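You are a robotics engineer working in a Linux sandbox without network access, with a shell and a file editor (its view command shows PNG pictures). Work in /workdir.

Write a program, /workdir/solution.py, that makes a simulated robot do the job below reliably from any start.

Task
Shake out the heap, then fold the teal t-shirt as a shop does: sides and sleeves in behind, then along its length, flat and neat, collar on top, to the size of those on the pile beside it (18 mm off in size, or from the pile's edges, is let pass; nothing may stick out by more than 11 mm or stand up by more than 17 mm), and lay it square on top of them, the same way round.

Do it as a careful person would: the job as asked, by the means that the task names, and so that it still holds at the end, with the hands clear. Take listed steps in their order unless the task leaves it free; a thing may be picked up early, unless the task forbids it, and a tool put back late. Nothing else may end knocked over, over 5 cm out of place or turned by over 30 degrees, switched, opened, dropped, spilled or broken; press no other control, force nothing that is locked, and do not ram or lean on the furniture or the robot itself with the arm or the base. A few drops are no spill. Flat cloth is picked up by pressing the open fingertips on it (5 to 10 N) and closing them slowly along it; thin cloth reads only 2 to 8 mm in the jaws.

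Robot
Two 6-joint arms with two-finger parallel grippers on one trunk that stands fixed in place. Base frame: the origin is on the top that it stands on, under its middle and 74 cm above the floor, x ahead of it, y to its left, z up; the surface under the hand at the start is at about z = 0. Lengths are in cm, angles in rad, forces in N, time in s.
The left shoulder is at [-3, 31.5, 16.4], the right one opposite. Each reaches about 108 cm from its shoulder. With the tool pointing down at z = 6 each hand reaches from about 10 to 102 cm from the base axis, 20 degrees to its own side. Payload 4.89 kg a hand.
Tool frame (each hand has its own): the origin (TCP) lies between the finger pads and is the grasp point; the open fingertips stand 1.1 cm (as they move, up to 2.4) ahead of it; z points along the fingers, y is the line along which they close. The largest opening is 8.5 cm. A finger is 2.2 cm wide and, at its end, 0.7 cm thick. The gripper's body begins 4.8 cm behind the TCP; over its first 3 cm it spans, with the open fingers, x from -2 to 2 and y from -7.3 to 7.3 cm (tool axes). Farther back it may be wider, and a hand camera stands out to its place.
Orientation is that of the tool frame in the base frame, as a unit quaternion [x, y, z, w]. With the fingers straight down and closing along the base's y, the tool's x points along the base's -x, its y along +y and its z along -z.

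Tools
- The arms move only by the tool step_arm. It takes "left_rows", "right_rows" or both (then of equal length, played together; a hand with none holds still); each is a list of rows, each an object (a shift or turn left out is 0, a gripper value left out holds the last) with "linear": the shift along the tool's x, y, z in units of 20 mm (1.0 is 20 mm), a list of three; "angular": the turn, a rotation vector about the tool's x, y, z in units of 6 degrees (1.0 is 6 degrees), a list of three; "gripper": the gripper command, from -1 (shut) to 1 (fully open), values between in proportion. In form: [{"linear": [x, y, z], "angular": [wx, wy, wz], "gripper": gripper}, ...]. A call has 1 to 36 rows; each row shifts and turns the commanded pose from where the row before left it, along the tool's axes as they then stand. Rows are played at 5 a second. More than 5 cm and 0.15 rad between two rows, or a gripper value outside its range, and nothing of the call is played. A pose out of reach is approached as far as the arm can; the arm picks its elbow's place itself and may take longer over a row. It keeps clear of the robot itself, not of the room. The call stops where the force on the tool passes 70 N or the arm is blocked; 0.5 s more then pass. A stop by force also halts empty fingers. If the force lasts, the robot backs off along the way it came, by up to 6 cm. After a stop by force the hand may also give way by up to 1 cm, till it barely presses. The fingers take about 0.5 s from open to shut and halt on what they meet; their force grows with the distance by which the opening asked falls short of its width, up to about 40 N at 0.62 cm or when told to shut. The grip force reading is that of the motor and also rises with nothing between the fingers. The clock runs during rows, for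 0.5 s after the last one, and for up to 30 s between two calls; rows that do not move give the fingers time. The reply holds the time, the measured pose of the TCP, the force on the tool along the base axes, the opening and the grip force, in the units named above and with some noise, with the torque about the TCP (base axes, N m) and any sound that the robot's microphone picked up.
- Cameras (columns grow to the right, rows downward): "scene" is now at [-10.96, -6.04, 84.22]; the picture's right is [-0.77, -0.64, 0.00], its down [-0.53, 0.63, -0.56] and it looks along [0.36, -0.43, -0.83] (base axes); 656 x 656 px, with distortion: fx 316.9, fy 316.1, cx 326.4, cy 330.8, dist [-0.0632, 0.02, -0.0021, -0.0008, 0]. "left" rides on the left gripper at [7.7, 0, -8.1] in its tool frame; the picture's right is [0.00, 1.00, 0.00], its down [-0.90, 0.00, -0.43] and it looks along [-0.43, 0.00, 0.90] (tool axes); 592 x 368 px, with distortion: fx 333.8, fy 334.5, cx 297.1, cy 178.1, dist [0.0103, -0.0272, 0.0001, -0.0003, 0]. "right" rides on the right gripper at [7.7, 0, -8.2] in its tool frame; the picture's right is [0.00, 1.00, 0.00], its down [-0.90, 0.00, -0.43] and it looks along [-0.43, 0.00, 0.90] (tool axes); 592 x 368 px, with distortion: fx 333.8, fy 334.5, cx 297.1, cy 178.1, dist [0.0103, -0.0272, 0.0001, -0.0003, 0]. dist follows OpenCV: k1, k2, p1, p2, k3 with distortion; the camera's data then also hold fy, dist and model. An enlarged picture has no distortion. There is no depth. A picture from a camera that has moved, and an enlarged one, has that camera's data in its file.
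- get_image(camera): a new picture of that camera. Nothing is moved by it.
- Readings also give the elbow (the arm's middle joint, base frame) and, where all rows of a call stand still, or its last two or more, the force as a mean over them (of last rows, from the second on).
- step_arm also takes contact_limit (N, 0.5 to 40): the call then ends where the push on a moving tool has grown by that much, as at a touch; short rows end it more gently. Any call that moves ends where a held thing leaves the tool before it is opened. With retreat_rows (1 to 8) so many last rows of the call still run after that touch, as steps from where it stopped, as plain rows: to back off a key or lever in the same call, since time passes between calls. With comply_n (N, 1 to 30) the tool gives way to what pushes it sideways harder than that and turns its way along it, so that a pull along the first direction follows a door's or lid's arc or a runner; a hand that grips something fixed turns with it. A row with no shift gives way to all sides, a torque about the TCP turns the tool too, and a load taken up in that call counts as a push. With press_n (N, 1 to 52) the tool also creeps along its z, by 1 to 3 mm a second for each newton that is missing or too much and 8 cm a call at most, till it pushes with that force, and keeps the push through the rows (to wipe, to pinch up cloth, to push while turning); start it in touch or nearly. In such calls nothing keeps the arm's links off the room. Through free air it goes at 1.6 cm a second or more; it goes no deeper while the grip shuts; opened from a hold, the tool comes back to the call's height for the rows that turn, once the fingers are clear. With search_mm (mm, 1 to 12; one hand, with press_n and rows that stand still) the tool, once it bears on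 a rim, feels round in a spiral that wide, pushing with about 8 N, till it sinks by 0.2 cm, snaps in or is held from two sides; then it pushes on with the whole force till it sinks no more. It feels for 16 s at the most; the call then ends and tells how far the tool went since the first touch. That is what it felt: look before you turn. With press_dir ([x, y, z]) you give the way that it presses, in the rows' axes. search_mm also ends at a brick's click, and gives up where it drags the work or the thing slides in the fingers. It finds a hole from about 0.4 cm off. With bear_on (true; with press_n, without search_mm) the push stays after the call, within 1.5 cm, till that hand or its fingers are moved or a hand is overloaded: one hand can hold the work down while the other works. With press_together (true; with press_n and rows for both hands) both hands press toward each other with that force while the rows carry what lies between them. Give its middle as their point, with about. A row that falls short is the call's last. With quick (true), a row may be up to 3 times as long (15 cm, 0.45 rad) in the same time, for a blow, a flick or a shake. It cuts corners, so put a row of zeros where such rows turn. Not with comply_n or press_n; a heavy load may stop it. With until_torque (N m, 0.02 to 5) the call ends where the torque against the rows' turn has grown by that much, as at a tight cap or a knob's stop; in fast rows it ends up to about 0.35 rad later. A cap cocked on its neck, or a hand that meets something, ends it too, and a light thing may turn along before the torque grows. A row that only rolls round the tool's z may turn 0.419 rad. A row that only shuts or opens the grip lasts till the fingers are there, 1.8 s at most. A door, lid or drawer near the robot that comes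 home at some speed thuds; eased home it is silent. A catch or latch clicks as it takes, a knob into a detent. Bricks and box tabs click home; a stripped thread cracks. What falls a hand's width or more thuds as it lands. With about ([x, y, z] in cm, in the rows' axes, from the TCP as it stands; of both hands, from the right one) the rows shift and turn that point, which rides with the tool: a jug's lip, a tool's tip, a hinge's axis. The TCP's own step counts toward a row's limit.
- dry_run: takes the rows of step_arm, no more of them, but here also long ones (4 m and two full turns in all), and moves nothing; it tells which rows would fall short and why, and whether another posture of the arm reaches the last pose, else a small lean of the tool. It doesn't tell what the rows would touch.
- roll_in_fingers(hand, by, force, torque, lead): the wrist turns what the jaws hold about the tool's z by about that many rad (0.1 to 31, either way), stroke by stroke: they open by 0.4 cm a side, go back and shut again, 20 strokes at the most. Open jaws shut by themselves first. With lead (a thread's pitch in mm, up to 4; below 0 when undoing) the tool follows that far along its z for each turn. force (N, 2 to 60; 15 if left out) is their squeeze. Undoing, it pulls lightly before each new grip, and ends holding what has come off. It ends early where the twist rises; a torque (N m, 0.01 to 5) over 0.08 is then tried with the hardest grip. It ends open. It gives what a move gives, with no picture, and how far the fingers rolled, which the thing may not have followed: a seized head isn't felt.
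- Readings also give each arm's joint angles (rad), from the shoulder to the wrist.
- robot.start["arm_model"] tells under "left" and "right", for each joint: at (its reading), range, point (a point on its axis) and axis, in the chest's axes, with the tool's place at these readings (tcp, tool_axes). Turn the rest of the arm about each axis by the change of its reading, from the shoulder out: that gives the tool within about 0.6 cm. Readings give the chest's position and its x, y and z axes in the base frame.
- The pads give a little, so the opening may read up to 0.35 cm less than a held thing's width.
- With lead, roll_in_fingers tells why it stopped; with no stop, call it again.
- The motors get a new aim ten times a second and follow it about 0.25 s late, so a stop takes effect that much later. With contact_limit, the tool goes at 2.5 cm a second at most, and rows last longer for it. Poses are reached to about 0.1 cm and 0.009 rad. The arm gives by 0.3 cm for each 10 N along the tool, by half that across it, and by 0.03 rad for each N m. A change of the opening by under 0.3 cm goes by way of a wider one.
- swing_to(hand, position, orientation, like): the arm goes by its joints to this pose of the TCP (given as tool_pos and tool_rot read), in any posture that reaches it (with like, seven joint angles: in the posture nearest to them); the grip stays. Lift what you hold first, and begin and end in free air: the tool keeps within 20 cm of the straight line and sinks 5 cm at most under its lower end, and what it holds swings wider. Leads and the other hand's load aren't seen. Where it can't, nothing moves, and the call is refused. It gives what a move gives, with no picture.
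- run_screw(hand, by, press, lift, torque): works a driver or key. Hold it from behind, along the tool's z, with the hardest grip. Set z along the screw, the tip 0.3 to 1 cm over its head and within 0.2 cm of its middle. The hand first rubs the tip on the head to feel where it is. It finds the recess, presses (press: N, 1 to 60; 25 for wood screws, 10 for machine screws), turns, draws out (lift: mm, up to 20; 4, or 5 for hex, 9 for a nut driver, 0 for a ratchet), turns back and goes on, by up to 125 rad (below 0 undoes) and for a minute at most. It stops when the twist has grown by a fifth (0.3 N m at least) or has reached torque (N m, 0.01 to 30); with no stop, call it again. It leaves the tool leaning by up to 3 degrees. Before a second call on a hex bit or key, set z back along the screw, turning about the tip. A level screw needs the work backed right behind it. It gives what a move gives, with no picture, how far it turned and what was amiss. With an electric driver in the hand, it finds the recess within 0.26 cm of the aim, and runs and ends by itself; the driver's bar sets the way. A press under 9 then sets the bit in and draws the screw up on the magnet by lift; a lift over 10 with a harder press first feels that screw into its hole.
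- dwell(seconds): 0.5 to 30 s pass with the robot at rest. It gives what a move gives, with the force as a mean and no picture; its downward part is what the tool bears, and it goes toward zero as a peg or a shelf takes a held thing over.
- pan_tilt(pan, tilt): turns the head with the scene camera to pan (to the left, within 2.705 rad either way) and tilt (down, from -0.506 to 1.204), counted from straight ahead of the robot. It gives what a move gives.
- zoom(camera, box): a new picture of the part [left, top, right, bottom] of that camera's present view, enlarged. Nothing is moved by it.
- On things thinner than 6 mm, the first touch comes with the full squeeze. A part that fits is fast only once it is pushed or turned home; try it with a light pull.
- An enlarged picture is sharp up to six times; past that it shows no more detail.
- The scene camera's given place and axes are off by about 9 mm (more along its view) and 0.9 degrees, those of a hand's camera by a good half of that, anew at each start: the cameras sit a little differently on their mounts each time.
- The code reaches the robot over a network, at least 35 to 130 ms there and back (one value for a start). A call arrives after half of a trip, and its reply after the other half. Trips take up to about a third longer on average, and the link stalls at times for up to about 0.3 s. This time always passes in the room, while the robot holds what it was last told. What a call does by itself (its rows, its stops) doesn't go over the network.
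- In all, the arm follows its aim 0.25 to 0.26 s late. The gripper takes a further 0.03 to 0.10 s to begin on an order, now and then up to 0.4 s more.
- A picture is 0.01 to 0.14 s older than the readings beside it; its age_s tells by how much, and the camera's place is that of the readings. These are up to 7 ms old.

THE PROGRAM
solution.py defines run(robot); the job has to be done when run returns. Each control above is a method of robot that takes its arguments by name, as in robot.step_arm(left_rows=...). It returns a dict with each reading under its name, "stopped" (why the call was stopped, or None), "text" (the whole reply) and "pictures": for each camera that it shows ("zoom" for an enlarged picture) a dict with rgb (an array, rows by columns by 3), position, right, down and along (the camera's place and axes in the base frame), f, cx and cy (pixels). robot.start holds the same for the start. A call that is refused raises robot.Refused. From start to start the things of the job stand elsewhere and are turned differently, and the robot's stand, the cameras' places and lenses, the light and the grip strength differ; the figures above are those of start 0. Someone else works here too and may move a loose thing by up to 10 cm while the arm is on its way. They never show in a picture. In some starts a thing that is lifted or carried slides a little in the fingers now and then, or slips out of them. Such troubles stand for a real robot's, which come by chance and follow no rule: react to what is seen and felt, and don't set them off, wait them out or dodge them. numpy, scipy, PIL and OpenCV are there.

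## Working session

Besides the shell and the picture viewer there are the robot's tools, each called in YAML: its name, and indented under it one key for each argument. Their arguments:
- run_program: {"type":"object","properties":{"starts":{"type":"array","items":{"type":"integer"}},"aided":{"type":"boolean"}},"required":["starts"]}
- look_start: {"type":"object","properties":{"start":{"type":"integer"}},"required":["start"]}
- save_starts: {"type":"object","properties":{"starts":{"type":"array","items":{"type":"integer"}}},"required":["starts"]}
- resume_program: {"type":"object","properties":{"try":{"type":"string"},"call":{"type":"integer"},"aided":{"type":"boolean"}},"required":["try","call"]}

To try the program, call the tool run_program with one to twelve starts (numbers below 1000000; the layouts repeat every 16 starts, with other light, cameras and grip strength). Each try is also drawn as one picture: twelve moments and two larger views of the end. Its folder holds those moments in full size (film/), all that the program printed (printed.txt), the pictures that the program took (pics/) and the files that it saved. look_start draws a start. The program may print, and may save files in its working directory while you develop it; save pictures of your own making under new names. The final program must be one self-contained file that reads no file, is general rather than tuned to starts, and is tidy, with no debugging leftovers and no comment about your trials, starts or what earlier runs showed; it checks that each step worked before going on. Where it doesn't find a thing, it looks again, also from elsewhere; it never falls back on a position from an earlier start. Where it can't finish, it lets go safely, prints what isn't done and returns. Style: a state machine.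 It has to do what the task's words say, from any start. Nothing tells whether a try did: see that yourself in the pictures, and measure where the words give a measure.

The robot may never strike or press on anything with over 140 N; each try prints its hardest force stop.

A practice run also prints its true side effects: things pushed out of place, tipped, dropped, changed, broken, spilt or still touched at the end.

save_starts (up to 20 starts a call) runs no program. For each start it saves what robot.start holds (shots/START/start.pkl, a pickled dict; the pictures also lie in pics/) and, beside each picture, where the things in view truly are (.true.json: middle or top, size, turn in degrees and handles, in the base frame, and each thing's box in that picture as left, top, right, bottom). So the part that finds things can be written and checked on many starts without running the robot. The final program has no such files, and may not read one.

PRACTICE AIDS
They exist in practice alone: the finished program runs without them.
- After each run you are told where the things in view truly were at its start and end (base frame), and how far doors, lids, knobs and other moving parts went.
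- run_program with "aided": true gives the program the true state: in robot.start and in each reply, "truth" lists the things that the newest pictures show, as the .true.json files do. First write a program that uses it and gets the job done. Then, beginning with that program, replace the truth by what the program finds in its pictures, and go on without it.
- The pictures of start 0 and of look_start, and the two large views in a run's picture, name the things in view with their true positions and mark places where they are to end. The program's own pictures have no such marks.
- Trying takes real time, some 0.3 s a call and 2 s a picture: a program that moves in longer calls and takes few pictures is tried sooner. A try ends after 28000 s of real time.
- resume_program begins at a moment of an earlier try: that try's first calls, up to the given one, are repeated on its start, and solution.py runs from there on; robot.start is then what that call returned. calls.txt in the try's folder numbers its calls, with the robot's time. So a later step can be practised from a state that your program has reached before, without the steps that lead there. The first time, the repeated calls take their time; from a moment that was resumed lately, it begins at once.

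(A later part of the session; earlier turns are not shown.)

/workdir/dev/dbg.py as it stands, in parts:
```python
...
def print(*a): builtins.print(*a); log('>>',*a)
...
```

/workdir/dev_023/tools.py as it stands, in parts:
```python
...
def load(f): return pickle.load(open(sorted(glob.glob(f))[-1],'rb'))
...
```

run_program:
  starts: [60,61,62,63,64,65,66,67,68,71,154,155]
  aided: true

```text
start 60: the program ran to its end; ended at 441 s after 285 calls; force stops 0; side effects: tee pile was pushed out of place; picture: runs/030_start60/film.png
truly, at the start (base frame, cm): teal t-shirt middle [37.2, -46.7, 3.5]
truly, at the end (base frame, cm): teal t-shirt middle [39.6, -32.3, 3.8]; folded orange t-shirt middle [40.9, -22.3, 3.1], turned -101.0 degrees; folded grey t-shirt middle [41.1, -22.9, 1.0], turned -100.0 degrees
0 s: survey
  table ends at x 72.5 and y -97.2
  pile: 21.4 x 24.2 at (10.2, -76.3) heading -3, bulge 0.3
11 s: pick_up
23 s: shake_out
32 s: take_far_corner
40 s: shake_out
47 s: take_far_corner
52 s: spread
68 s: inspect
  misfit flat 2.82, folded once 0.33
75 s: spread
93 s: inspect
  misfit flat 1.21, folded once 0.66
101 s: spread
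120 s: inspect
  misfit flat 1.10, folded once 0.40
120 s: smooth_shoulders
135 s: inspect
  misfit flat 0.78, folded once 0.41
142 s: spread
161 s: inspect
  misfit flat 0.72, folded once 0.32
161 s: smooth_shoulders
176 s: inspect
  misfit flat 0.49, folded once 0.29
176 s: smooth_shoulders
190 s: inspect
  misfit flat 0.47, folded once 0.27
197 s: spread
214 s: inspect
  misfit flat 2.10, folded once 0.11
221 s: spread
239 s: inspect
  misfit flat 0.53, folded once 0.16
239 s: smooth_shoulders
256 s: inspect
  misfit flat 0.17, folded once 0.07
256 s: fold_first_side
272 s: check_first_side
  first fold -0.0 from its line, slope 0.014, bulge 0.3
272 s: fold_second_side
288 s: check_strip
  strip: 20.5 x 48.6 at (39.3, 4.2) heading -177, bulge 0.3
288 s: fold_length
  setback: the right hand holds nothing
297 s: recover
305 s: check_strip
  strip: 20.9 x 46.9 at (39.3, 4.1) heading -177, bulge 0.4
305 s: fold_length
321 s: check_piece
  folded shirt: 21.2 x 24.9 at (27.0, 3.8) heading -176, bulge 0.3
321 s: fetch_pile
  pile: 21.4 x 24.2 at (10.2, -76.3) heading -3, bulge 0.3
  pile: 21.1 x 24.1 at (39.7, -20.1) heading -1, bulge 0.3
350 s: stack
  folded shirt: 21.2 x 25.0 at (27.0, 3.8) heading -176, bulge 0.3
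368 s: check_stack
  on the pile: 22.8 x 25.6 at (40.6, -19.0) heading -0, bulge 0.6; 1.7 off in size, 2.6 from the edges
  on the pile: 22.8 x 25.5 at (40.4, -19.4) heading 0, bulge 1.2; 1.7 off in size, 2.9 from the edges
  setback: the shirt does not lie square on the pile
398 s: recover
403 s: inspect
403 s: give_up
Not done: the shirt is not folded and on the pile.

start 61: the program ran to its end; ended at 324 s after 214 calls; force stops 0; side effects: none; picture: runs/030_start61/film.png
truly, at the start (base frame, cm): teal t-shirt middle [37.4, -28.4, 3.5]
truly, at the end (base frame, cm): teal t-shirt middle [18.5, -63.3, 5.2]; folded orange t-shirt middle [18.8, -62.2, 3.1], turned -86.0 degrees; folded grey t-shirt middle [20.0, -62.5, 1.0], turned -88.0 degrees
0 s: survey
  table ends at x 72.4 and y -79.8
  pile: 21.3 x 23.7 at (17.3, -60.5) heading 7, bulge 0.2
8 s: pick_up
20 s: shake_out
29 s: take_far_corner
36 s: shake_out
45 s: take_far_corner
50 s: spread
66 s: inspect
  misfit flat 2.82, folded once 0.12
73 s: spread
90 s: inspect
  misfit flat 2.45, folded once 0.11
97 s: spread
114 s: inspect
  misfit flat 0.42, folded once 0.16
114 s: smooth_shoulders
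130 s: inspect
  misfit flat 0.71, folded once 0.30
130 s: smooth_shoulders
143 s: inspect
  misfit flat 0.60, folded once 0.18
150 s: spread
167 s: inspect
  misfit flat 0.45, folded once 0.24
167 s: fold_first_side
183 s: check_first_side
  first fold 0.4 from its line, slope 0.003, bulge 0.1
183 s: fold_second_side
  setback: the left hand holds nothing
189 s: recover
197 s: check_first_side
  first fold -0.3 from its line, slope 0.017, bulge 0.1
197 s: fold_second_side
213 s: check_strip
  strip: 21.2 x 48.9 at (39.4, -1.4) heading -172, bulge 0.3
213 s: fold_length
231 s: check_piece
  folded shirt: 21.0 x 25.0 at (26.3, -3.3) heading -171, bulge 0.3
231 s: fetch_pile
  pile: 21.3 x 23.7 at (17.3, -60.6) heading 7, bulge 0.3
  pile: 20.9 x 23.8 at (38.7, -28.4) heading -0, bulge 0.4
254 s: stack
  folded shirt: 21.0 x 25.0 at (26.3, -3.3) heading -171, bulge 0.3
273 s: check_stack
  on the pile: 22.5 x 25.0 at (39.2, -28.5) heading 2, bulge 0.8; 1.6 off in size, 1.8 from the edges
  on the pile: 22.2 x 24.9 at (39.2, -28.6) heading 1, bulge 0.5; 1.3 off in size, 1.2 from the edges
  pile: 22.3 x 24.7 at (38.8, -62.5) heading -2, bulge 0.4
  pile: 22.4 x 24.7 at (18.9, -62.7) heading 5, bulge 0.4
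322 s: finish
Done: the folded shirt lies square on the pile.

start 62: the program ran to its end; ended at 456 s after 278 calls; force stops 0; side effects: none; picture: runs/030_start62/film.png
truly, at the start (base frame, cm): teal t-shirt middle [28.1, -35.8, 3.5]; folded orange t-shirt middle [16.3, -71.4, 3.1], turned -78.0 degrees; folded grey t-shirt middle [17.7, -71.3, 1.0], turned -80.0 degrees
truly, at the end (base frame, cm): teal t-shirt middle [18.4, -72.0, 5.0]; folded orange t-shirt middle [18.7, -72.8, 3.1], turned -87.0 degrees; folded grey t-shirt middle [19.8, -72.6, 1.0], turned -88.0 degrees
0 s: survey
  table ends at x 73.6 and y -92.2
  pile: 21.2 x 23.8 at (17.2, -71.7) heading 13, bulge 0.5
9 s: pick_up
23 s: shake_out
31 s: take_far_corner
39 s: shake_out
47 s: take_far_corner
52 s: spread
67 s: inspect
  misfit flat 3.51, folded once 0.22
74 s: spread
91 s: inspect
  misfit flat 0.91, folded once 0.38
99 s: spread
120 s: change_hands
126 s: spread
145 s: inspect
  misfit flat 0.57, folded once 0.14
145 s: smooth_shoulders
164 s: inspect
  misfit flat 0.83, folded once 0.29
164 s: smooth_shoulders
178 s: inspect
  misfit flat 0.76, folded once 0.23
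186 s: spread
204 s: inspect
  misfit flat 3.03, folded once 0.66
211 s: shake_out
218 s: take_far_corner
223 s: spread
240 s: inspect
  misfit flat 2.74, folded once 0.08
247 s: spread
264 s: inspect
  misfit flat 2.17, folded once 0.07
272 s: spread
289 s: inspect
  misfit flat 0.24, folded once 0.09
289 s: smooth_shoulders
305 s: inspect
  misfit flat 0.24, folded once 0.08
305 s: fold_first_side
324 s: check_first_side
  first fold 0.2 from its line, slope -0.010, bulge 0.3
324 s: fold_second_side
340 s: check_strip
  strip: 20.2 x 48.7 at (38.6, 0.8) heading 179, bulge 0.6
340 s: fold_length
358 s: check_piece
  folded shirt: 20.9 x 26.4 at (24.5, 1.0) heading -176, bulge 0.3
358 s: fetch_pile
  pile: 21.2 x 23.8 at (17.2, -71.7) heading 13, bulge 0.4
  pile: 21.0 x 24.0 at (37.7, -22.6) heading -1, bulge 0.4
383 s: stack
  folded shirt: 21.0 x 26.3 at (24.5, 1.0) heading -177, bulge 0.3
402 s: check_stack
  on the pile: 22.3 x 25.1 at (38.4, -21.9) heading 1, bulge 0.7; 1.4 off in size, 2.1 from the edges
  on the pile: 22.2 x 25.2 at (38.3, -22.2) heading 0, bulge 0.5; 1.2 off in size, 1.7 from the edges
  pile: 22.0 x 25.1 at (38.3, -71.0) heading -3, bulge 0.6
  pile: 22.1 x 25.0 at (20.1, -72.3) heading 6, bulge 0.6
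454 s: finish
Done: the folded shirt lies square on the pile.

start 63: the program ran to its end; ended at 428 s after 261 calls; force stops 0; side effects: none; picture: runs/030_start63/film.png
truly, at the start (base frame, cm): teal t-shirt middle [27.3, -37.7, 3.5]; folded orange t-shirt middle [18.5, -72.3, 3.1], turned -89.0 degrees
truly, at the end (base frame, cm): teal t-shirt middle [49.1, 2.7, 0.7]
0 s: survey
  table ends at x 72.9 and y -91.5
  pile: 21.4 x 24.1 at (18.7, -73.2) heading 2, bulge 0.3
10 s: pick_up
22 s: shake_out
30 s: take_far_corner
38 s: shake_out
46 s: take_far_corner
52 s: spread
67 s: inspect
  misfit flat 2.82, folded once 0.93
74 s: shake_out
82 s: take_far_corner
87 s: spread
102 s: inspect
  misfit flat 3.20, folded once 0.35
108 s: spread
125 s: inspect
  misfit flat 2.96, folded once 0.77
134 s: shake_out
142 s: take_far_corner
147 s: spread
163 s: inspect
  misfit flat 3.06, folded once 0.25
170 s: spread
189 s: change_hands
194 s: spread
211 s: inspect
  misfit flat 1.76, folded once 0.42
218 s: spread
236 s: inspect
  misfit flat 1.70, folded once 0.42
244 s: spread
264 s: inspect
  misfit flat 1.21, folded once 0.39
271 s: spread
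290 s: change_hands
296 s: spread
  setback: the right hand holds nothing
302 s: recover
  setback: stopped in row 7 (right hand): the held thing left the tool; the commanded pose is now the measured one
304 s: recover
310 s: inspect
310 s: pick_up
321 s: shake_out
330 s: take_far_corner
336 s: shake_out
344 s: take_far_corner
348 s: spread
364 s: inspect
  misfit flat 2.73, folded once 0.17
371 s: spread
388 s: inspect
  misfit flat 1.34, folded once 0.45
395 s: shake_out
402 s: take_far_corner
407 s: spread
422 s: inspect
422 s: give_up
Not done: the shirt is not folded and on the pile.

start 64: the program ran to its end; ended at 264 s after 168 calls; force stops 0; side effects: none; picture: runs/030_start64/film.png
truly, at the start (base frame, cm): teal t-shirt middle [39.0, -39.5, 3.5]; folded orange t-shirt middle [20.7, -65.1, 3.1], turned -93.0 degrees
truly, at the end (base frame, cm): teal t-shirt middle [20.9, -65.9, 5.3]; folded orange t-shirt middle [22.3, -66.0, 3.1], turned -91.0 degrees; folded grey t-shirt middle [23.1, -66.6, 1.0], turned -93.0 degrees
0 s: survey
  table ends at x 72.9 and y -91.8
  pile: 21.2 x 24.0 at (20.7, -65.6) heading -2, bulge 0.3
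9 s: pick_up
19 s: shake_out
27 s: take_far_corner
34 s: shake_out
42 s: take_far_corner
47 s: spread
63 s: inspect
  misfit flat 3.29, folded once 0.22
70 s: spread
89 s: inspect
  misfit flat 0.97, folded once 0.45
96 s: spread
116 s: inspect
  misfit flat 0.28, folded once 0.15
116 s: fold_first_side
134 s: check_first_side
  first fold 0.0 from its line, slope -0.038, bulge 0.3
134 s: fold_second_side
150 s: check_strip
  strip: 19.7 x 49.2 at (41.0, 0.2) heading -179, bulge 0.2
150 s: fold_length
167 s: check_piece
  folded shirt: 19.9 x 26.1 at (26.0, 0.1) heading -176, bulge 0.6
167 s: fetch_pile
  pile: 21.3 x 24.1 at (20.7, -65.6) heading -2, bulge 0.3
  pile: 21.1 x 24.1 at (37.7, -23.5) heading -0, bulge 0.3
190 s: stack
  folded shirt: 19.8 x 26.0 at (26.0, 0.1) heading -176, bulge 0.6
211 s: check_stack
  on the pile: 21.2 x 24.8 at (37.5, -23.1) heading 3, bulge 0.6; 0.7 off in size, 1.2 from the edges
  on the pile: 21.1 x 24.8 at (37.4, -23.3) heading 3, bulge 0.6; 0.7 off in size, 1.2 from the edges
  pile: 20.9 x 24.7 at (37.5, -64.9) heading 0, bulge 0.5
  pile: 21.0 x 24.7 at (22.1, -66.0) heading 2, bulge 0.5
263 s: finish
Done: the folded shirt lies square on the pile.

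start 65: the program ran to its end; ended at 321 s after 207 calls; force stops 1, the hardest at 649 N; side effects: none; picture: runs/030_start65/film.png
truly, at the start (base frame, cm): teal t-shirt middle [31.0, -33.6, 3.5]; folded orange t-shirt middle [19.2, -62.9, 3.1], turned -81.0 degrees
truly, at the end (base frame, cm): teal t-shirt middle [16.0, 1.4, 2.0]
0 s: survey
  table ends at x 68.1 and y -87.2
  pile: 21.3 x 23.9 at (20.1, -63.0) heading 9, bulge 0.3
8 s: pick_up
17 s: shake_out
25 s: take_far_corner
31 s: shake_out
39 s: take_far_corner
44 s: spread
59 s: inspect
  misfit flat 3.31, folded once 0.18
66 s: spread
83 s: inspect
  misfit flat 0.80, folded once 0.29
90 s: spread
110 s: change_hands
116 s: spread
134 s: inspect
  misfit flat 0.54, folded once 0.27
140 s: spread
157 s: inspect
  misfit flat 1.79, folded once 0.06
164 s: spread
180 s: inspect
  misfit flat 0.40, folded once 0.09
180 s: smooth_shoulders
195 s: inspect
  misfit flat 0.53, folded once 0.24
195 s: smooth_shoulders
210 s: inspect
  misfit flat 0.50, folded once 0.17
216 s: spread
231 s: inspect
  misfit flat 2.01, folded once 0.82
238 s: spread
255 s: inspect
  misfit flat 0.41, folded once 0.20
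255 s: smooth_shoulders
269 s: inspect
  misfit flat 0.34, folded once 0.13
269 s: smooth_shoulders
284 s: inspect
  misfit flat 0.41, folded once 0.14
291 s: spread
  setback: stopped in row 12 (left hand): the force on the tool passed its limit at 649 N (the readings are from after the stop); the commanded pose is now the measured one
302 s: recover
  a gripper no longer opens
312 s: give_up
Not done: the shirt is not folded and on the pile.

start 66: the program ran to its end; ended at 347 s after 216 calls; force stops 0; side effects: none; picture: runs/030_start66/film.png
truly, at the start (base frame, cm): teal t-shirt middle [36.0, -33.5, 3.5]; folded orange t-shirt middle [17.8, -66.0, 3.1], turned -76.0 degrees; folded grey t-shirt middle [19.2, -65.8, 1.0], turned -79.0 degrees
truly, at the end (base frame, cm): teal t-shirt middle [18.4, -67.2, 5.6]; folded orange t-shirt middle [19.1, -65.9, 3.1], turned -85.0 degrees; folded grey t-shirt middle [20.5, -66.0, 1.0], turned -87.0 degrees
0 s: survey
  table ends at x 72.8 and y -85.0
  pile: 21.4 x 24.0 at (17.6, -66.2) heading 13, bulge 0.3
9 s: pick_up
21 s: shake_out
28 s: take_far_corner
36 s: shake_out
44 s: take_far_corner
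49 s: spread
65 s: inspect
  misfit flat 3.64, folded once 0.27
72 s: spread
90 s: inspect
  misfit flat 2.95, folded once 1.01
97 s: shake_out
105 s: take_far_corner
110 s: spread
125 s: inspect
  misfit flat 2.49, folded once 0.49
133 s: spread
150 s: inspect
  misfit flat 2.19, folded once 0.10
157 s: spread
179 s: change_hands
185 s: spread
202 s: inspect
  misfit flat 0.36, folded once 0.17
202 s: fold_first_side
219 s: check_first_side
  first fold -0.5 from its line, slope 0.043, bulge 0.6
219 s: fold_second_side
234 s: check_strip
  strip: 20.4 x 49.3 at (40.1, 0.3) heading -175, bulge 0.6
234 s: fold_length
249 s: check_piece
  folded shirt: 19.7 x 26.2 at (25.3, -0.4) heading -176, bulge 0.5
249 s: fetch_pile
  pile: 21.4 x 24.0 at (17.5, -66.3) heading 13, bulge 0.2
  pile: 21.1 x 24.1 at (38.6, -24.2) heading -0, bulge 0.3
274 s: stack
  folded shirt: 19.7 x 26.3 at (25.3, -0.4) heading -176, bulge 0.4
294 s: check_stack
  on the pile: 21.8 x 25.4 at (38.9, -24.6) heading 0, bulge 0.6; 1.3 off in size, 1.1 from the edges
  on the pile: 21.7 x 25.5 at (38.9, -24.6) heading 0, bulge 0.5; 1.4 off in size, 1.2 from the edges
  pile: 21.8 x 25.2 at (38.8, -66.8) heading -2, bulge 0.7
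  pile: 21.8 x 25.2 at (19.2, -67.1) heading 5, bulge 0.7
345 s: finish
Done: the folded shirt lies square on the pile.

start 67: the program ran to its end; ended at 294 s after 203 calls; force stops 0; side effects: none; picture: runs/030_start67/film.png
truly, at the start (base frame, cm): teal t-shirt middle [33.9, -27.8, 3.5]; folded orange t-shirt middle [23.4, -63.7, 3.1], turned -96.0 degrees; folded grey t-shirt middle [24.3, -65.1, 1.0], turned -98.0 degrees
truly, at the end (base frame, cm): teal t-shirt middle [23.7, -64.3, 5.3]; folded orange t-shirt middle [24.4, -64.2, 3.1], turned -92.0 degrees; folded grey t-shirt middle [25.3, -65.0, 1.0], turned -94.0 degrees
0 s: survey
  table ends at x 73.1 and y -80.0
  pile: 20.9 x 23.7 at (23.0, -64.2) heading -5, bulge 0.2
8 s: pick_up
20 s: shake_out
28 s: take_far_corner
35 s: shake_out
42 s: take_far_corner
47 s: spread
62 s: inspect
  misfit flat 2.42, folded once 0.12
68 s: spread
83 s: inspect
  misfit flat 2.18, folded once 0.07
90 s: spread
106 s: inspect
  misfit flat 0.41, folded once 0.13
106 s: smooth_shoulders
120 s: inspect
  misfit flat 0.95, folded once 0.40
120 s: smooth_shoulders
134 s: inspect
  misfit flat 0.99, folded once 0.38
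141 s: spread
156 s: inspect
  misfit flat 0.48, folded once 0.21
156 s: fold_first_side
173 s: check_first_side
  first fold 0.0 from its line, slope -0.066, bulge 0.4
173 s: fold_second_side
187 s: check_strip
  strip: 20.0 x 49.1 at (38.9, 1.3) heading 174, bulge 0.4
187 s: fold_length
203 s: check_piece
  folded shirt: 20.4 x 26.2 at (25.2, 2.8) heading 174, bulge 0.2
203 s: fetch_pile
  pile: 20.9 x 23.7 at (23.1, -64.3) heading -5, bulge 0.3
  pile: 20.7 x 23.6 at (38.1, -21.2) heading -1, bulge 0.3
226 s: stack
  folded shirt: 20.4 x 26.2 at (25.2, 2.8) heading 174, bulge 0.2
244 s: check_stack
  on the pile: 21.1 x 24.4 at (38.6, -20.8) heading 2, bulge 0.6; 0.8 off in size, 1.5 from the edges
  on the pile: 21.0 x 24.5 at (38.6, -20.9) heading 1, bulge 0.5; 0.9 off in size, 1.3 from the edges
  pile: 20.9 x 24.1 at (38.1, -64.1) heading -1, bulge 0.5
  pile: 20.9 x 23.9 at (24.1, -64.5) heading 0, bulge 0.5
293 s: finish
Done: the folded shirt lies square on the pile.

start 68: the program ran to its end; ended at 411 s after 280 calls; force stops 0; side effects: none; picture: runs/030_start68/film.png
truly, at the start (base frame, cm): teal t-shirt middle [32.7, -47.1, 3.5]
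truly, at the end (base frame, cm): teal t-shirt middle [34.2, -1.3, 0.4]
0 s: survey
  table ends at x 67.6 and y -95.2
  pile: 21.5 x 24.3 at (6.3, -75.2) heading -9, bulge 0.4
9 s: pick_up
22 s: shake_out
30 s: take_far_corner
36 s: shake_out
44 s: take_far_corner
48 s: spread
63 s: inspect
  misfit flat 2.80, folded once 0.10
70 s: spread
85 s: inspect
  misfit flat 2.28, folded once 0.12
92 s: spread
110 s: inspect
  misfit flat 0.27, folded once 0.20
110 s: smooth_shoulders
124 s: inspect
  misfit flat 0.30, folded once 0.08
124 s: smooth_shoulders
138 s: inspect
  misfit flat 0.53, folded once 0.14
145 s: spread
163 s: inspect
  misfit flat 0.57, folded once 0.27
163 s: smooth_shoulders
180 s: inspect
  misfit flat 0.52, folded once 0.32
180 s: fold_first_side
197 s: check_first_side
  first fold 0.5 from its line, slope -0.006, bulge 0.3
197 s: fold_second_side
211 s: check_strip
  strip: 19.9 x 48.1 at (34.3, 2.2) heading -180, bulge 0.2
211 s: fold_length
228 s: check_piece
  folded shirt: 20.9 x 28.0 at (19.2, 3.2) heading 175, bulge 0.4
  setback: the folded shirt is not neat
228 s: recover
234 s: inspect
234 s: pick_up
244 s: shake_out
253 s: take_far_corner
261 s: shake_out
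269 s: take_far_corner
273 s: spread
288 s: inspect
  misfit flat 2.82, folded once 0.05
295 s: spread
311 s: inspect
  misfit flat 1.33, folded once 0.50
311 s: smooth_shoulders
327 s: inspect
  misfit flat 1.24, folded once 0.63
327 s: smooth_shoulders
342 s: inspect
  misfit flat 1.26, folded once 0.63
348 s: spread
367 s: inspect
  misfit flat 0.57, folded once 0.23
374 s: spread
391 s: inspect
  misfit flat 0.51, folded once 0.25
391 s: smooth_shoulders
406 s: inspect
406 s: give_up
Not done: the shirt is not folded and on the pile.

start 71: the program ran to its end; ended at 305 s after 203 calls; force stops 0; side effects: none; picture: runs/030_start71/film.png
truly, at the start (base frame, cm): teal t-shirt middle [38.6, -37.8, 3.5]
truly, at the end (base frame, cm): teal t-shirt middle [16.7, -70.7, 5.2]; folded orange t-shirt middle [16.9, -68.9, 3.1], turned -86.0 degrees; folded grey t-shirt middle [18.4, -69.2, 1.0], turned -87.0 degrees
0 s: survey
  table ends at x 72.4 and y -90.8
  pile: 20.9 x 23.5 at (15.6, -68.9) heading 17, bulge 0.2
8 s: pick_up
18 s: shake_out
26 s: take_far_corner
33 s: shake_out
40 s: take_far_corner
45 s: spread
60 s: inspect
  misfit flat 3.36, folded once 0.63
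67 s: spread
84 s: inspect
  misfit flat 0.55, folded once 0.34
91 s: spread
108 s: inspect
  misfit flat 0.62, folded once 0.19
108 s: smooth_shoulders
124 s: inspect
  misfit flat 0.50, folded once 0.29
124 s: smooth_shoulders
139 s: inspect
  misfit flat 0.56, folded once 0.30
146 s: spread
163 s: inspect
  misfit flat 0.40, folded once 0.16
163 s: fold_first_side
180 s: check_first_side
  first fold 0.1 from its line, slope -0.003, bulge 0.5
180 s: fold_second_side
195 s: check_strip
  strip: 19.6 x 48.0 at (40.0, 0.6) heading 179, bulge 0.4
195 s: fold_length
209 s: check_piece
  folded shirt: 20.5 x 25.1 at (27.0, 1.4) heading 176, bulge 0.3
209 s: fetch_pile
  pile: 20.9 x 23.5 at (15.6, -68.9) heading 17, bulge 0.2
  pile: 20.7 x 23.7 at (38.1, -23.2) heading -0, bulge 0.3
233 s: stack
  folded shirt: 20.4 x 25.1 at (27.0, 1.3) heading 176, bulge 0.3
252 s: check_stack
  on the pile: 21.7 x 24.9 at (38.3, -23.5) heading 3, bulge 1.0; 1.2 off in size, 1.5 from the edges
  on the pile: 21.7 x 24.9 at (38.3, -23.4) heading 2, bulge 1.0; 1.2 off in size, 1.5 from the edges
  pile: 21.5 x 24.7 at (38.6, -69.0) heading -1, bulge 0.9
  pile: 21.5 x 24.6 at (17.3, -69.9) heading 7, bulge 0.9
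303 s: finish
Done: the folded shirt lies square on the pile.

start 154: the program ran to its end; ended at 428 s after 245 calls; force stops 1, the hardest at 70 N; side effects: none; picture: runs/030_start154/film.png
truly, at the start (base frame, cm): teal t-shirt middle [26.3, 2.7, 3.5]
truly, at the end (base frame, cm): teal t-shirt middle [29.3, 3.0, 0.8]
0 s: survey
  table ends at x 62.6 and y -51.5
  pile: 21.1 x 24.0 at (-1.8, -21.7) heading 4, bulge 0.4
7 s: clear_table
  pile: 20.9 x 23.8 at (40.9, -37.6) heading 0, bulge 0.3
24 s: pick_up
34 s: shake_out
42 s: take_far_corner
49 s: shake_out
57 s: take_far_corner
62 s: spread
  setback: stopped in row 16 (right hand): the force on the tool passed its limit at 70 N (the readings are from after the stop); the commanded pose is now the measured one
75 s: recover
81 s: inspect
  misfit flat 2.89, folded once 0.13
89 s: spread
108 s: inspect
  misfit flat 2.15, folded once 0.92
116 s: spread
138 s: change_hands
144 s: spread
162 s: inspect
  misfit flat 0.39, folded once 0.22
170 s: spread
189 s: inspect
  misfit flat 1.95, folded once 0.05
196 s: spread
216 s: inspect
  misfit flat 0.18, folded once 0.12
216 s: smooth_shoulders
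234 s: inspect
  misfit flat 0.31, folded once 0.06
234 s: smooth_shoulders
249 s: inspect
  misfit flat 0.32, folded once 0.08
257 s: spread
276 s: inspect
  misfit flat 1.79, folded once 0.67
283 s: shake_out
290 s: take_far_corner
  setback: no corner of the shirt is in reach
290 s: recover
297 s: inspect
  misfit flat 3.60, folded once 0.76
303 s: shake_out
311 s: take_far_corner
316 s: spread
333 s: inspect
  misfit flat 2.62, folded once 0.44
342 s: spread
361 s: inspect
  misfit flat 0.68, folded once 0.18
370 s: spread
390 s: inspect
  misfit flat 0.40, folded once 0.22
390 s: smooth_shoulders
  setback: the right hand holds nothing
397 s: recover
405 s: inspect
405 s: give_up
  pile: 21.0 x 24.0 at (40.0, -39.2) heading -9, bulge 0.2
Not done: the shirt is not folded and on the pile.

start 155: the program ran to its end; ended at 436 s after 264 calls; force stops 1, the hardest at 70 N; side effects: none; picture: runs/030_start155/film.png
truly, at the start (base frame, cm): teal t-shirt middle [26.0, -0.3, 3.5]
truly, at the end (base frame, cm): teal t-shirt middle [43.9, 2.4, 0.7]
0 s: survey
  table ends at x 63.0 and y -51.0
  pile: 21.4 x 24.3 at (1.6, -21.2) heading 13, bulge 0.3
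6 s: clear_table
  pile: 21.2 x 24.1 at (40.5, -37.0) heading 0, bulge 0.4
22 s: pick_up
32 s: shake_out
40 s: take_far_corner
46 s: shake_out
54 s: take_far_corner
59 s: spread
  setback: stopped in row 18 (right hand): the force on the tool passed its limit at 70 N (the readings are from after the stop); the commanded pose is now the measured one
72 s: recover
77 s: inspect
  misfit flat 3.62, folded once 0.84
84 s: shake_out
92 s: take_far_corner
96 s: spread
114 s: inspect
  misfit flat 3.68, folded once 0.70
121 s: shake_out
129 s: take_far_corner
  setback: no corner of the shirt is in reach
129 s: recover
135 s: inspect
  misfit flat 4.29, folded once 1.52
142 s: shake_out
150 s: take_far_corner
155 s: spread
172 s: inspect
  misfit flat 3.35, folded once 1.01
179 s: shake_out
186 s: take_far_corner
191 s: spread
208 s: inspect
  misfit flat 1.65, folded once 0.24
217 s: spread
234 s: inspect
  misfit flat 1.35, folded once 0.49
242 s: spread
  setback: a hand did not get where it was sent
260 s: recover
267 s: inspect
  misfit flat 2.59, folded once 0.94
273 s: shake_out
282 s: take_far_corner
286 s: spread
303 s: inspect
  misfit flat 2.73, folded once 0.06
310 s: spread
327 s: inspect
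  misfit flat 1.93, folded once 0.19
335 s: spread
354 s: inspect
  misfit flat 0.23, folded once 0.09
354 s: smooth_shoulders
  setback: the left hand holds nothing
362 s: recover
369 s: inspect
  misfit flat 0.29, folded once 0.09
369 s: smooth_shoulders
  setback: the left hand holds nothing
376 s: recover
384 s: inspect
  misfit flat 0.37, folded once 0.09
393 s: spread
412 s: inspect
412 s: give_up
  pile: 21.1 x 24.3 at (39.0, -41.3) heading -23, bulge 0.3
Not done: the shirt is not folded and on the pile.
```

```bash
cd /workdir; grep -n '' runs/030_start65/log.txt | grep -v 'stops so far\|every row' | cut -c1-200 | tail -42 | head -32; ls runs/030_start65/ | tail -12 | tr '\n' ' '
```

```text
282:#181 pinch<smooth_shoulders t 273.9 r2331 | 23.4 22.6 0.4 F -0.3 0.6 4.1 o3.6 g0 | 25.3 -27.8 0.4 F 0.2 0.4 -0.5 o3.56 g0
283:#182 pinch<smooth_shoulders t 275.5 r2348 | 23.4 20.9 0.5 F 0.7 1.8 7.2 o0.27 g36 | 25.4 -26.2 0.3 F -0.9 -1.6 6.7 o0.17 g36
284:#183 smooth_shoulders<run t 277.1 r2363 | 23.4 20.8 2.3 F 0.7 -0.1 -0.2 o0.27 g36 | 25.1 -26.2 2.2 F -0.1 -0.1 -0.5 o0.17 g36
285:#184 smooth_shoulders<run t 278.7 r2377 | 23.3 23.4 2.1 F 0.3 -1.4 0.6 o0.27 g36 | 25.3 -28.5 2.2 F 0.1 1.7 -0.4 o0.17 g36
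286:  - smoothed 47.09 51.93
287:#185 release<smooth_shoulders t 280.2 r2389 | 23.3 23.1 1.3 F 0.0 -0.9 0.9 o0.27 g36 | 25.6 -28.3 1.3 F -0.1 1.2 0.7 o0.17 g36
288:#186 release<smooth_shoulders t 282.3 r2399 | 23.3 26.5 9.3 F -0.8 0.0 1.0 o3.02 g0 | 25.6 -31.9 9.2 F -0.2 0.3 -0.5 o3.04 g0
289:#187 park<smooth_shoulders t 283.7 r2400 | 46.0 19.8 41.9 F 1.5 -0.1 0.1 o8.54 g0 | 46.2 -20.1 42.0 F 0.5 1.1 -0.5 o8.51 g0
290:>> 284 s: inspect
291:   pic 055_inspect_s #188
292:>>   misfit flat 0.41, folded once 0.14
293:  - flat [37.63 -2.13] [-1.   -0.04] faults [-0.71 -0.26  1.09 -0.34 -0.15]
294:#189 reachable<can_pinch t 283.7 r2404 | 46.0 19.8 41.9 F 1.5 -0.1 0.1 o8.54 g0 | 46.2 -20.1 42.0 F 0.5 1.1 -0.5 o8.51 g0
296:#190 locate<pinch t 287.3 r2405 | 59.1 14.3 13.9 F -0.3 0.2 -0.7 o8.54 g0 | 59.3 -16.4 13.9 F 0.1 1.2 -0.4 o8.51 g0
297:   pic 056_aim_l #191
298:  - aim left [-2.6  0.4] 0.10
299:   pic 057_aim_r #192
300:  - aim right [-2.4  1. ] 0.06
301:#193 pinch<take_pair t 289.1 r2412 | 57.0 14.7 0.2 F -0.3 0.3 -0.1 o3.56 g0 | 58.2 -15.4 0.2 F 0.5 0.0 0.6 o3.65 g0
302:#194 pinch<take_pair t 290.7 r2425 | 55.6 14.7 0.2 F 2.5 0.9 7.4 o0.25 g36 | 56.7 -15.4 0.2 F 2.0 0.4 6.7 o0.15 g36
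303:>> 291 s: spread
304:#195 spread<run t 293.0 r2447 | 35.8 13.6 56.9 F -0.8 -0.1 0.6 o0.25 g36 | 35.7 -13.0 57.1 F 0.2 -0.1 -1.2 o0.15 g37
305:#196 spread<run t 295.8 r2467 | 36.1 17.4 56.9 F -0.2 -2.4 -0.7 o0.25 g35 | 36.1 -17.3 56.9 F -0.4 2.3 0.7 o0.15 g36
306:    ! stopped in row 11 (left hand): the force on the tool changed by as much as was asked; the commanded pose now lies on the row's line, as far along as the tool got
307:#197 shake<spread t 298.5 r2490 | 36.2 16.9 57.1 F 0.1 -1.1 -1.0 o0.25 g36 | 36.1 -16.8 57.3 F -0.3 1.5 -0.2 o0.15 g36
308:   pic 058_spread_s #198
309:  - spread hem width 33.76 front False
310:#199 release<lay_ahead t 301.7 r2524 | -4.5 13.3 53.0 F -0.1 -4.0 2.3 o0.02 g0 | -0.0 -27.5 47.2 F -5.3 -3.9 -3.0 o0.01 g0
312:    ! stopped in row 12 (left hand): the force on the tool passed its limit at 649 N (the readings are from after the stop); the commanded pose is now the measured one
313:>>   setback: stopped in row 12 (left hand): the force on the tool passed its limit at 649 N (the readings are from after the stop); the commanded pose is now the measured one
314:>> 302 s: recover
315:#200 let_go<recover t 308.2 r2605 | -3.3 13.1 58.6 F 0.7 0.9 0.6 o0.02 g0 | -8.9 -13.0 70.9 F -0.3 -0.8 -0.9 o0.01 g0
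056_aim_l.pkl 057_aim_r.jpg 057_aim_r.pkl 058_spread_s.jpg 058_spread_s.pkl calls.txt film film.png log.txt pics printed.txt solution.py 
```

```bash
cd /workdir && for s in 154 155; do grep -v 'stops so far\|every row' runs/030_start$s/log.txt | cut -c1-200 | grep -B7 -A3 'passed its limit' | head -12; done; grep -v 'stops so far\|every row' runs/030_start155/log.txt | cut -c1-200 | grep -B6 'did not get'
```

```text
#46 spread<run t 64.6 r413 | 35.2 24.2 49.1 F -0.2 -0.9 0.3 o0.25 g35 | 36.4 -23.8 49.2 F -0.7 0.1 -0.1 o0.22 g35
#47 spread<run t 67.7 r437 | 36.2 29.5 48.9 F -0.4 -2.7 -0.9 o0.25 g35 | 36.3 -28.5 49.1 F -0.7 3.6 -0.1 o0.22 g35
    ! stopped in row 12 (right hand): the force on the tool changed by as much as was asked; the commanded pose now lies on the row's line, as far along as the tool got
#48 shake<spread t 70.4 r463 | 35.5 28.2 48.6 F 0.1 -0.8 -1.0 o0.25 g35 | 35.8 -28.3 48.9 F 0.4 1.2 -0.2 o0.22 g35
   pic 014_spread_s #49
  - spread corners width 57.08 front False
#50 release<lay_ahead t 74.7 r506 | 50.1 29.3 3.7 F -0.1 -1.8 -0.5 o0.25 g35 | 50.1 -28.1 4.4 F 1.2 3.4 3.5 o0.22 g34
    ! stopped in row 16 (right hand): the force on the tool passed its limit at 70 N (the readings are from after the stop); the commanded pose is now the measured one
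>>   setback: stopped in row 16 (right hand): the force on the tool passed its limit at 70 N (the readings are from after the stop); the commanded pose is now the measured one
>> 75 s: recover
#51 let_go<recover t 77.6 r533 | 50.3 29.3 9.9 F 0.3 0.5 0.0 o3.98 g0 | 50.1 -28.2 10.1 F -0.1 -0.9 -0.1 o3.98 g0
#52 park<let_go t 79.1 r534 | 45.5 20.5 41.9 F 0.5 -0.3 0.8 o8.52 g0
#47 spread<run t 61.6 r519 | 36.1 24.3 49.2 F -0.2 -0.1 -1.6 o0.26 g22 | 35.5 -22.9 49.2 F 0.3 0.9 -0.6 o0.36 g22
#48 spread<run t 64.5 r542 | 35.8 28.1 48.8 F 1.4 -2.5 -0.1 o0.26 g22 | 36.3 -27.0 48.6 F 0.2 2.7 -1.0 o0.36 g22
    ! stopped in row 11 (right hand): the force on the tool changed by as much as was asked; the commanded pose now lies on the row's line, as far along as the tool got
#49 shake<spread t 67.0 r566 | 36.8 27.5 49.0 F 0.5 -2.0 0.2 o0.26 g22 | 36.1 -26.8 49.4 F -0.1 1.7 0.0 o0.36 g22
   pic 014_spread_s #50
  - spread corners width 54.08 front False
#51 release<lay_ahead t 71.7 r621 | 50.2 27.3 3.6 F 0.2 -1.5 0.0 o0.26 g22 | 50.5 -26.2 3.8 F 0.6 1.0 -0.8 o0.36 g21
    ! stopped in row 18 (right hand): the force on the tool passed its limit at 70 N (the readings are from after the stop); the commanded pose is now the measured one
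>>   setback: stopped in row 18 (right hand): the force on the tool passed its limit at 70 N (the readings are from after the stop); the commanded pose is now the measured one
>> 72 s: recover
#52 let_go<recover t 73.6 r643 | 50.2 27.3 9.6 F -0.5 0.0 -0.1 o4.01 g0 | 50.5 -26.2 9.9 F -0.2 0.1 -0.5 o4.03 g0
#53 park<let_go t 75.1 r656 | 45.7 19.8 42.7 F -0.2 0.7 0.1 o8.49 g0
   pic 040_spread_s #158
  - spread hem width 32.06 front True
#159 release<lay_across t 255.7 r2585 | 52.8 -15.6 0.7 F -3.4 0.6 1.3 o0.32 g22 | 20.5 -15.7 0.8 F 3.3 1.5 6.3 o0.27 g22
#160 release<lay_across t 258.8 r2607 | 52.8 -19.8 8.9 F 0.6 1.1 -0.3 o3.03 g0 | 20.6 -19.6 8.6 F 0.2 0.1 0.3 o2.97 g0
#161 park<lay_across t 260.1 r2609 | 51.4 -12.4 22.7 F -0.1 1.4 -0.2 o8.54 g0 | 24.8 -19.7 21.6 F -0.7 0.1 0.2 o8.52 g0
    ! right hand out of reach, approached as far as the arm can: row 3 (row 3: the arm would meet the other arm; short by 1.8 cm and 0.087 rad)
>>   setback: a hand did not get where it was sent
```

```bash
cd /workdir && grep -n '' runs/030_start65/log.txt | tail -14 | cut -c1-220; ls runs/030_start65/film; tail -9 runs/030_start65/calls.txt | cut -c1-300; python3 - <<'E'
import pickle,numpy as np
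p=pickle.load(open('/workdir/runs/030_start65/058_spread_s.pkl','rb')); r=p['read']
for k in r:
    if 'joint' in k or 'elbow' in k or 'rot' in k: print(k,r[k])
E
```

```text
320:    ! stops so far: 1, the hardest at 649 N
321:#203 park<let_go t 312.5 r2612 | 46.0 19.8 42.0 F 0.4 -0.6 -0.4 o0.02 g0 | 45.9 -20.0 42.0 F 0.7 0.4 -0.2 o0.01 g0
322:    ! stops so far: 1, the hardest at 649 N
323:>>   a gripper no longer opens
324:>> 312 s: give_up
325:#204 let_go<give_up t 318.9 r2618 | 46.0 19.9 47.9 F 0.1 0.2 -0.7 o0.02 g0 | 46.0 -20.1 48.0 F 0.3 0.4 0.6 o0.01 g0
326:    ! stops so far: 1, the hardest at 649 N
327:#205 park<let_go t 319.6 r2619 | 45.9 20.0 42.0 F 0.2 0.0 -0.6 o0.02 g0
328:    ! stops so far: 1, the hardest at 649 N
329:#206 park<let_go t 320.4 r2620 | 46.0 -20.1 42.0 F -0.6 -0.2 -0.7 o0.01 g0
330:    ! stops so far: 1, the hardest at 649 N
331:#207 park<let_go t 321.1 r2621 | 46.0 20.0 42.0 F -0.3 0.4 -0.3 o0.02 g0 | 46.0 -20.1 42.0 F 0.1 0.4 0.5 o0.01 g0
332:    ! stops so far: 1, the hardest at 649 N
333:>> Not done: the shirt is not folded and on the pile.
00_0s.png
01_10s.png
02_36s.png
03_55s.png
04_79s.png
05_96s.png
06_125s.png
07_149s.png
08_186s.png
09_221s.png
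10_274s.png
11_321s.png
199 301.7 s step_arm
200 308.2 s step_arm
201 310.0 s step_arm
202 311.7 s step_arm
203 312.5 s step_arm
204 318.9 s step_arm
205 319.6 s step_arm
206 320.4 s step_arm
207 321.1 s step_arm
left_tool_rot [0.708, 0.706, -0.001, 0.001]
left_joint angles [0.344, -0.08, 0.0, 0.962, 0.881, 1.569, -1.23]
left_elbow [2.4, 42.65, 58.72]
right_tool_rot [0.707, -0.707, -0.001, 0.002]
right_joint angles [0.349, -0.07, 0.0, 0.942, 0.867, 1.571, -1.222]
right_elbow [2.97, -42.28, 58.87]
left joints allow a turn about the tool's z of [1.745, -4.189]
right joints allow a turn about the tool's z of [4.189, -1.745]
```

View /workdir/runs/030_start65/film.png

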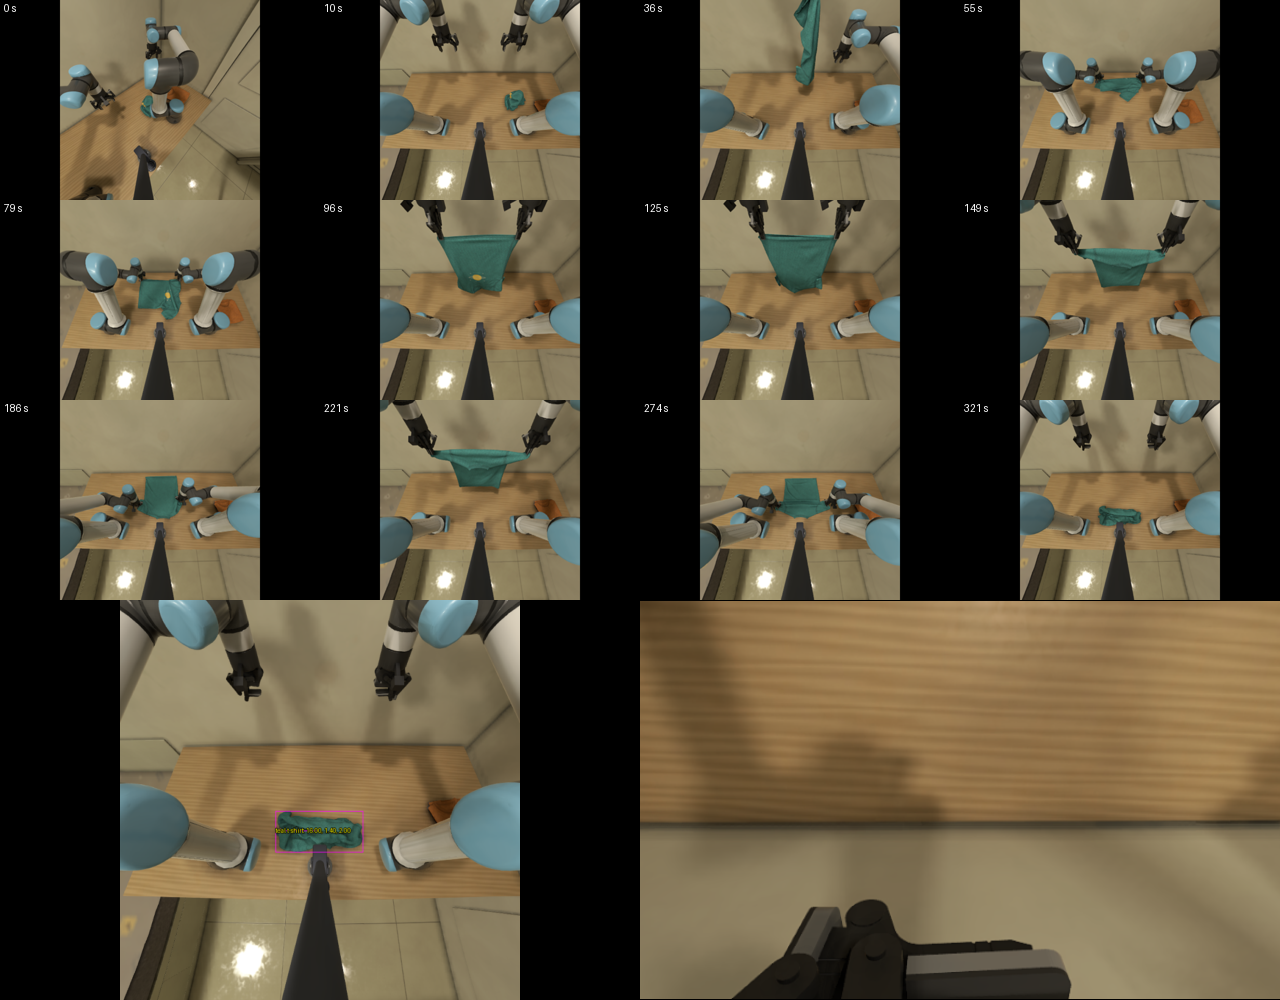

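```bash
cd /workdir && grep -l 'passed its limit' runs/*/log.txt | while read f; do echo "$f: $(grep -B1 -h '! stopped.*passed its limit' $f | grep -v '^--' | cut -c1-135 | sed 's/the force on the tool passed its limit//; s/(the readings.*//' | paste - - | head -3)"; done | grep -v drag | cut -c1-260
```

```text
runs/016_start7/log.txt:     ! stops so far: 1, the hardest at 70 N	    ! stopped in row 8 (right hand):  at 70 N 
runs/020_start19/log.txt:     ! stops so far: 1, the hardest at 76 N	    ! stopped in row 19 (left hand):  at 76 N 
runs/020_start26/log.txt:     ! stops so far: 1, the hardest at 78 N	    ! stopped in row 16 (right hand):  at 78 N 
runs/021_start35/log.txt:     ! stops so far: 1, the hardest at 70 N	    ! stopped in row 6 (left hand):  at 70 N 
runs/021_start41/log.txt:     ! stops so far: 1, the hardest at 70 N	    ! stopped in row 7 (left hand):  at 70 N 
runs/021_start45/log.txt:     ! stops so far: 1, the hardest at 70 N	    ! stopped in row 6 (right hand):  at 70 N 
runs/023_start50/log.txt:     ! stops so far: 1, the hardest at 70 N	    ! stopped in row 6 (right hand):  at 70 N 
runs/023_start58/log.txt:     ! stops so far: 1, the hardest at 73 N	    ! stopped in row 14 (right hand):  at 73 N 
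runs/024_start122/log.txt:     ! stops so far: 1, the hardest at 76 N	    ! stopped in row 3 (right hand):  at 76 N 
runs/024_start138/log.txt:     ! stops so far: 1, the hardest at 71 N	    ! stopped in row 3 (right hand):  at 71 N 
runs/024_start58/log.txt:     ! stops so far: 1, the hardest at 72 N	    ! stopped in row 2 (right hand):  at 72 N 
runs/024_start74/log.txt:     ! stops so far: 1, the hardest at 77 N	    ! stopped in row 14 (right hand):  at 77 N 
runs/025_start138/log.txt:     ! stops so far: 1, the hardest at 70 N	    ! stopped in row 31 (right hand):  at 70 N 
runs/026_start91/log.txt:     ! stops so far: 1, the hardest at 70 N	    ! stopped in row 12 (right hand):  at 70 N 
runs/028_start53/log.txt:     ! stops so far: 1, the hardest at 70 N	    ! stopped in row 3 (right hand):  at 70 N 
runs/030_start154/log.txt:     ! stops so far: 1, the hardest at 70 N	    ! stopped in row 16 (right hand):  at 70 N 
runs/030_start155/log.txt:     ! stops so far: 1, the hardest at 70 N	    ! stopped in row 18 (right hand):  at 70 N 
runs/030_start65/log.txt:     ! stops so far: 1, the hardest at 649 N	    ! stopped in row 12 (left hand):  at 649 N 
```

```bash
cd /workdir && for f in 016_start7 020_start19 020_start26 021_start35 021_start41 021_start45 023_start50; do echo == $f; grep -v 'stops so far\|every row\|pic ' runs/$f/log.txt | grep -B3 -m1 '! stopped.*passed its limit' | cut -c1-150; done
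```

```text
== 016_start7
{'t-shirt': ([38.6, -37.8, 3.5], None), 'orange': ([34.4, -68.7, 3.1], -74.0), 'grey': ([35.7, -68.5, 1.0], -77.0)}
RES 20 2.4 orange [18.9 -0.2] grey [18.9 -0.2] 0.0 0.0
#9 run<<module> t 13.3 r20 | 39.5 -67.1 2.8 F 0.2 -0.5 0.0 o8.06 g0
    ! stopped in row 8 (right hand): the force on the tool passed its limit at 70 N (the readings are from after the stop); the commanded pose is now 
== 020_start19
#64 shake<spread t 102.3 r1113 | 35.9 19.8 56.8 F -0.2 -0.2 0.0 o0.28 g43 | 35.7 -19.3 56.9 F 0.0 -0.1 -0.9 o0.33 g43
  - spread side width 39.05 front False
#66 release<lay_ahead t 106.9 r1191 | 47.7 19.7 13.3 F 0.2 -0.7 -0.5 o0.0 g0 | 44.6 -19.5 12.8 F 0.0 -0.2 0.1 o0.33 g43
    ! stopped in row 19 (left hand): the force on the tool passed its limit at 76 N (the readings are from after the stop); the commanded pose is now 
== 020_start26
#13 drag<slide_pile t 13.2 r22 | 3.2 -15.2 5.1 F 0.1 0.0 -0.7 o8.0 g0
    ! stopped in row 2 (right hand): the force on the tool changed by as much as was asked; the commanded pose now lies on the row's line, as far alon
#14 drag<slide_pile t 17.0 r30 | 8.5 -15.6 2.5 F 5.7 2.1 16.6 o8.13 g0
    ! stopped in row 16 (right hand): the force on the tool passed its limit at 78 N (the readings are from after the stop); the commanded pose is now
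== 021_start35
  - aim right [ 1.4 -1.6] 0.10
#180 pinch<stack t 294.7 r2951 | 14.1 7.1 1.1 F 0.3 0.6 0.1 o4.84 g0 | 17.1 -12.1 0.9 F -0.6 -0.7 -0.1 o4.37 g0
#181 pinch<stack t 296.4 r2983 | 14.6 6.8 0.4 F -0.3 2.2 7.5 o0.33 g23 | 17.5 -12.0 0.3 F 0.5 1.5 3.8 o0.25 g23
    ! stopped in row 6 (left hand): the force on the tool passed its limit at 70 N (the readings are from after the stop); the commanded pose is now t
== 021_start41
  - aim right [1.2 0.8] 0.10
#159 pinch<stack t 261.0 r2721 | 11.3 6.8 0.9 F 0.1 0.0 0.0 o5.79 g0 | 13.9 -9.7 0.9 F 0.1 -0.1 -0.6 o4.41 g0
#160 pinch<stack t 262.9 r2742 | 12.7 6.8 0.3 F 0.3 -0.8 1.8 o0.24 g37 | 15.1 -9.5 0.4 F 0.2 -0.3 2.0 o0.22 g37
    ! stopped in row 7 (left hand): the force on the tool passed its limit at 70 N (the readings are from after the stop); the commanded pose is now t
== 021_start45
  - aim right [-0.6  0.6] 0.21
#198 pinch<stack t 320.3 r3114 | 16.7 6.1 0.8 F 0.5 -0.6 0.1 o4.4 g0 | 16.8 -11.0 0.9 F 1.0 -0.2 0.4 o4.52 g0
#199 pinch<stack t 322.1 r3146 | 17.4 5.9 0.5 F 1.3 -0.4 4.5 o0.33 g41 | 17.4 -10.8 0.5 F 1.7 -0.3 5.4 o0.32 g40
    ! stopped in row 6 (right hand): the force on the tool passed its limit at 70 N (the readings are from after the stop); the commanded pose is now 
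== 023_start50
#205 picture_from_above<close_look t 312.8 r2386 | 36.2 -62.3 30.1 F -0.3 0.5 -0.9 o8.51 g0
>>   pile: 28.4 x 34.3 at (32.4, -59.1) heading -16, bulge 1.8
#207 push<push_pile_home t 315.7 r2411 | 48.2 -64.0 3.0 F 1.4 0.4 4.1 o8.22 g2
    ! stopped in row 6 (right hand): the force on the tool passed its limit at 70 N (the readings are from after the stop); the commanded pose is now 
```

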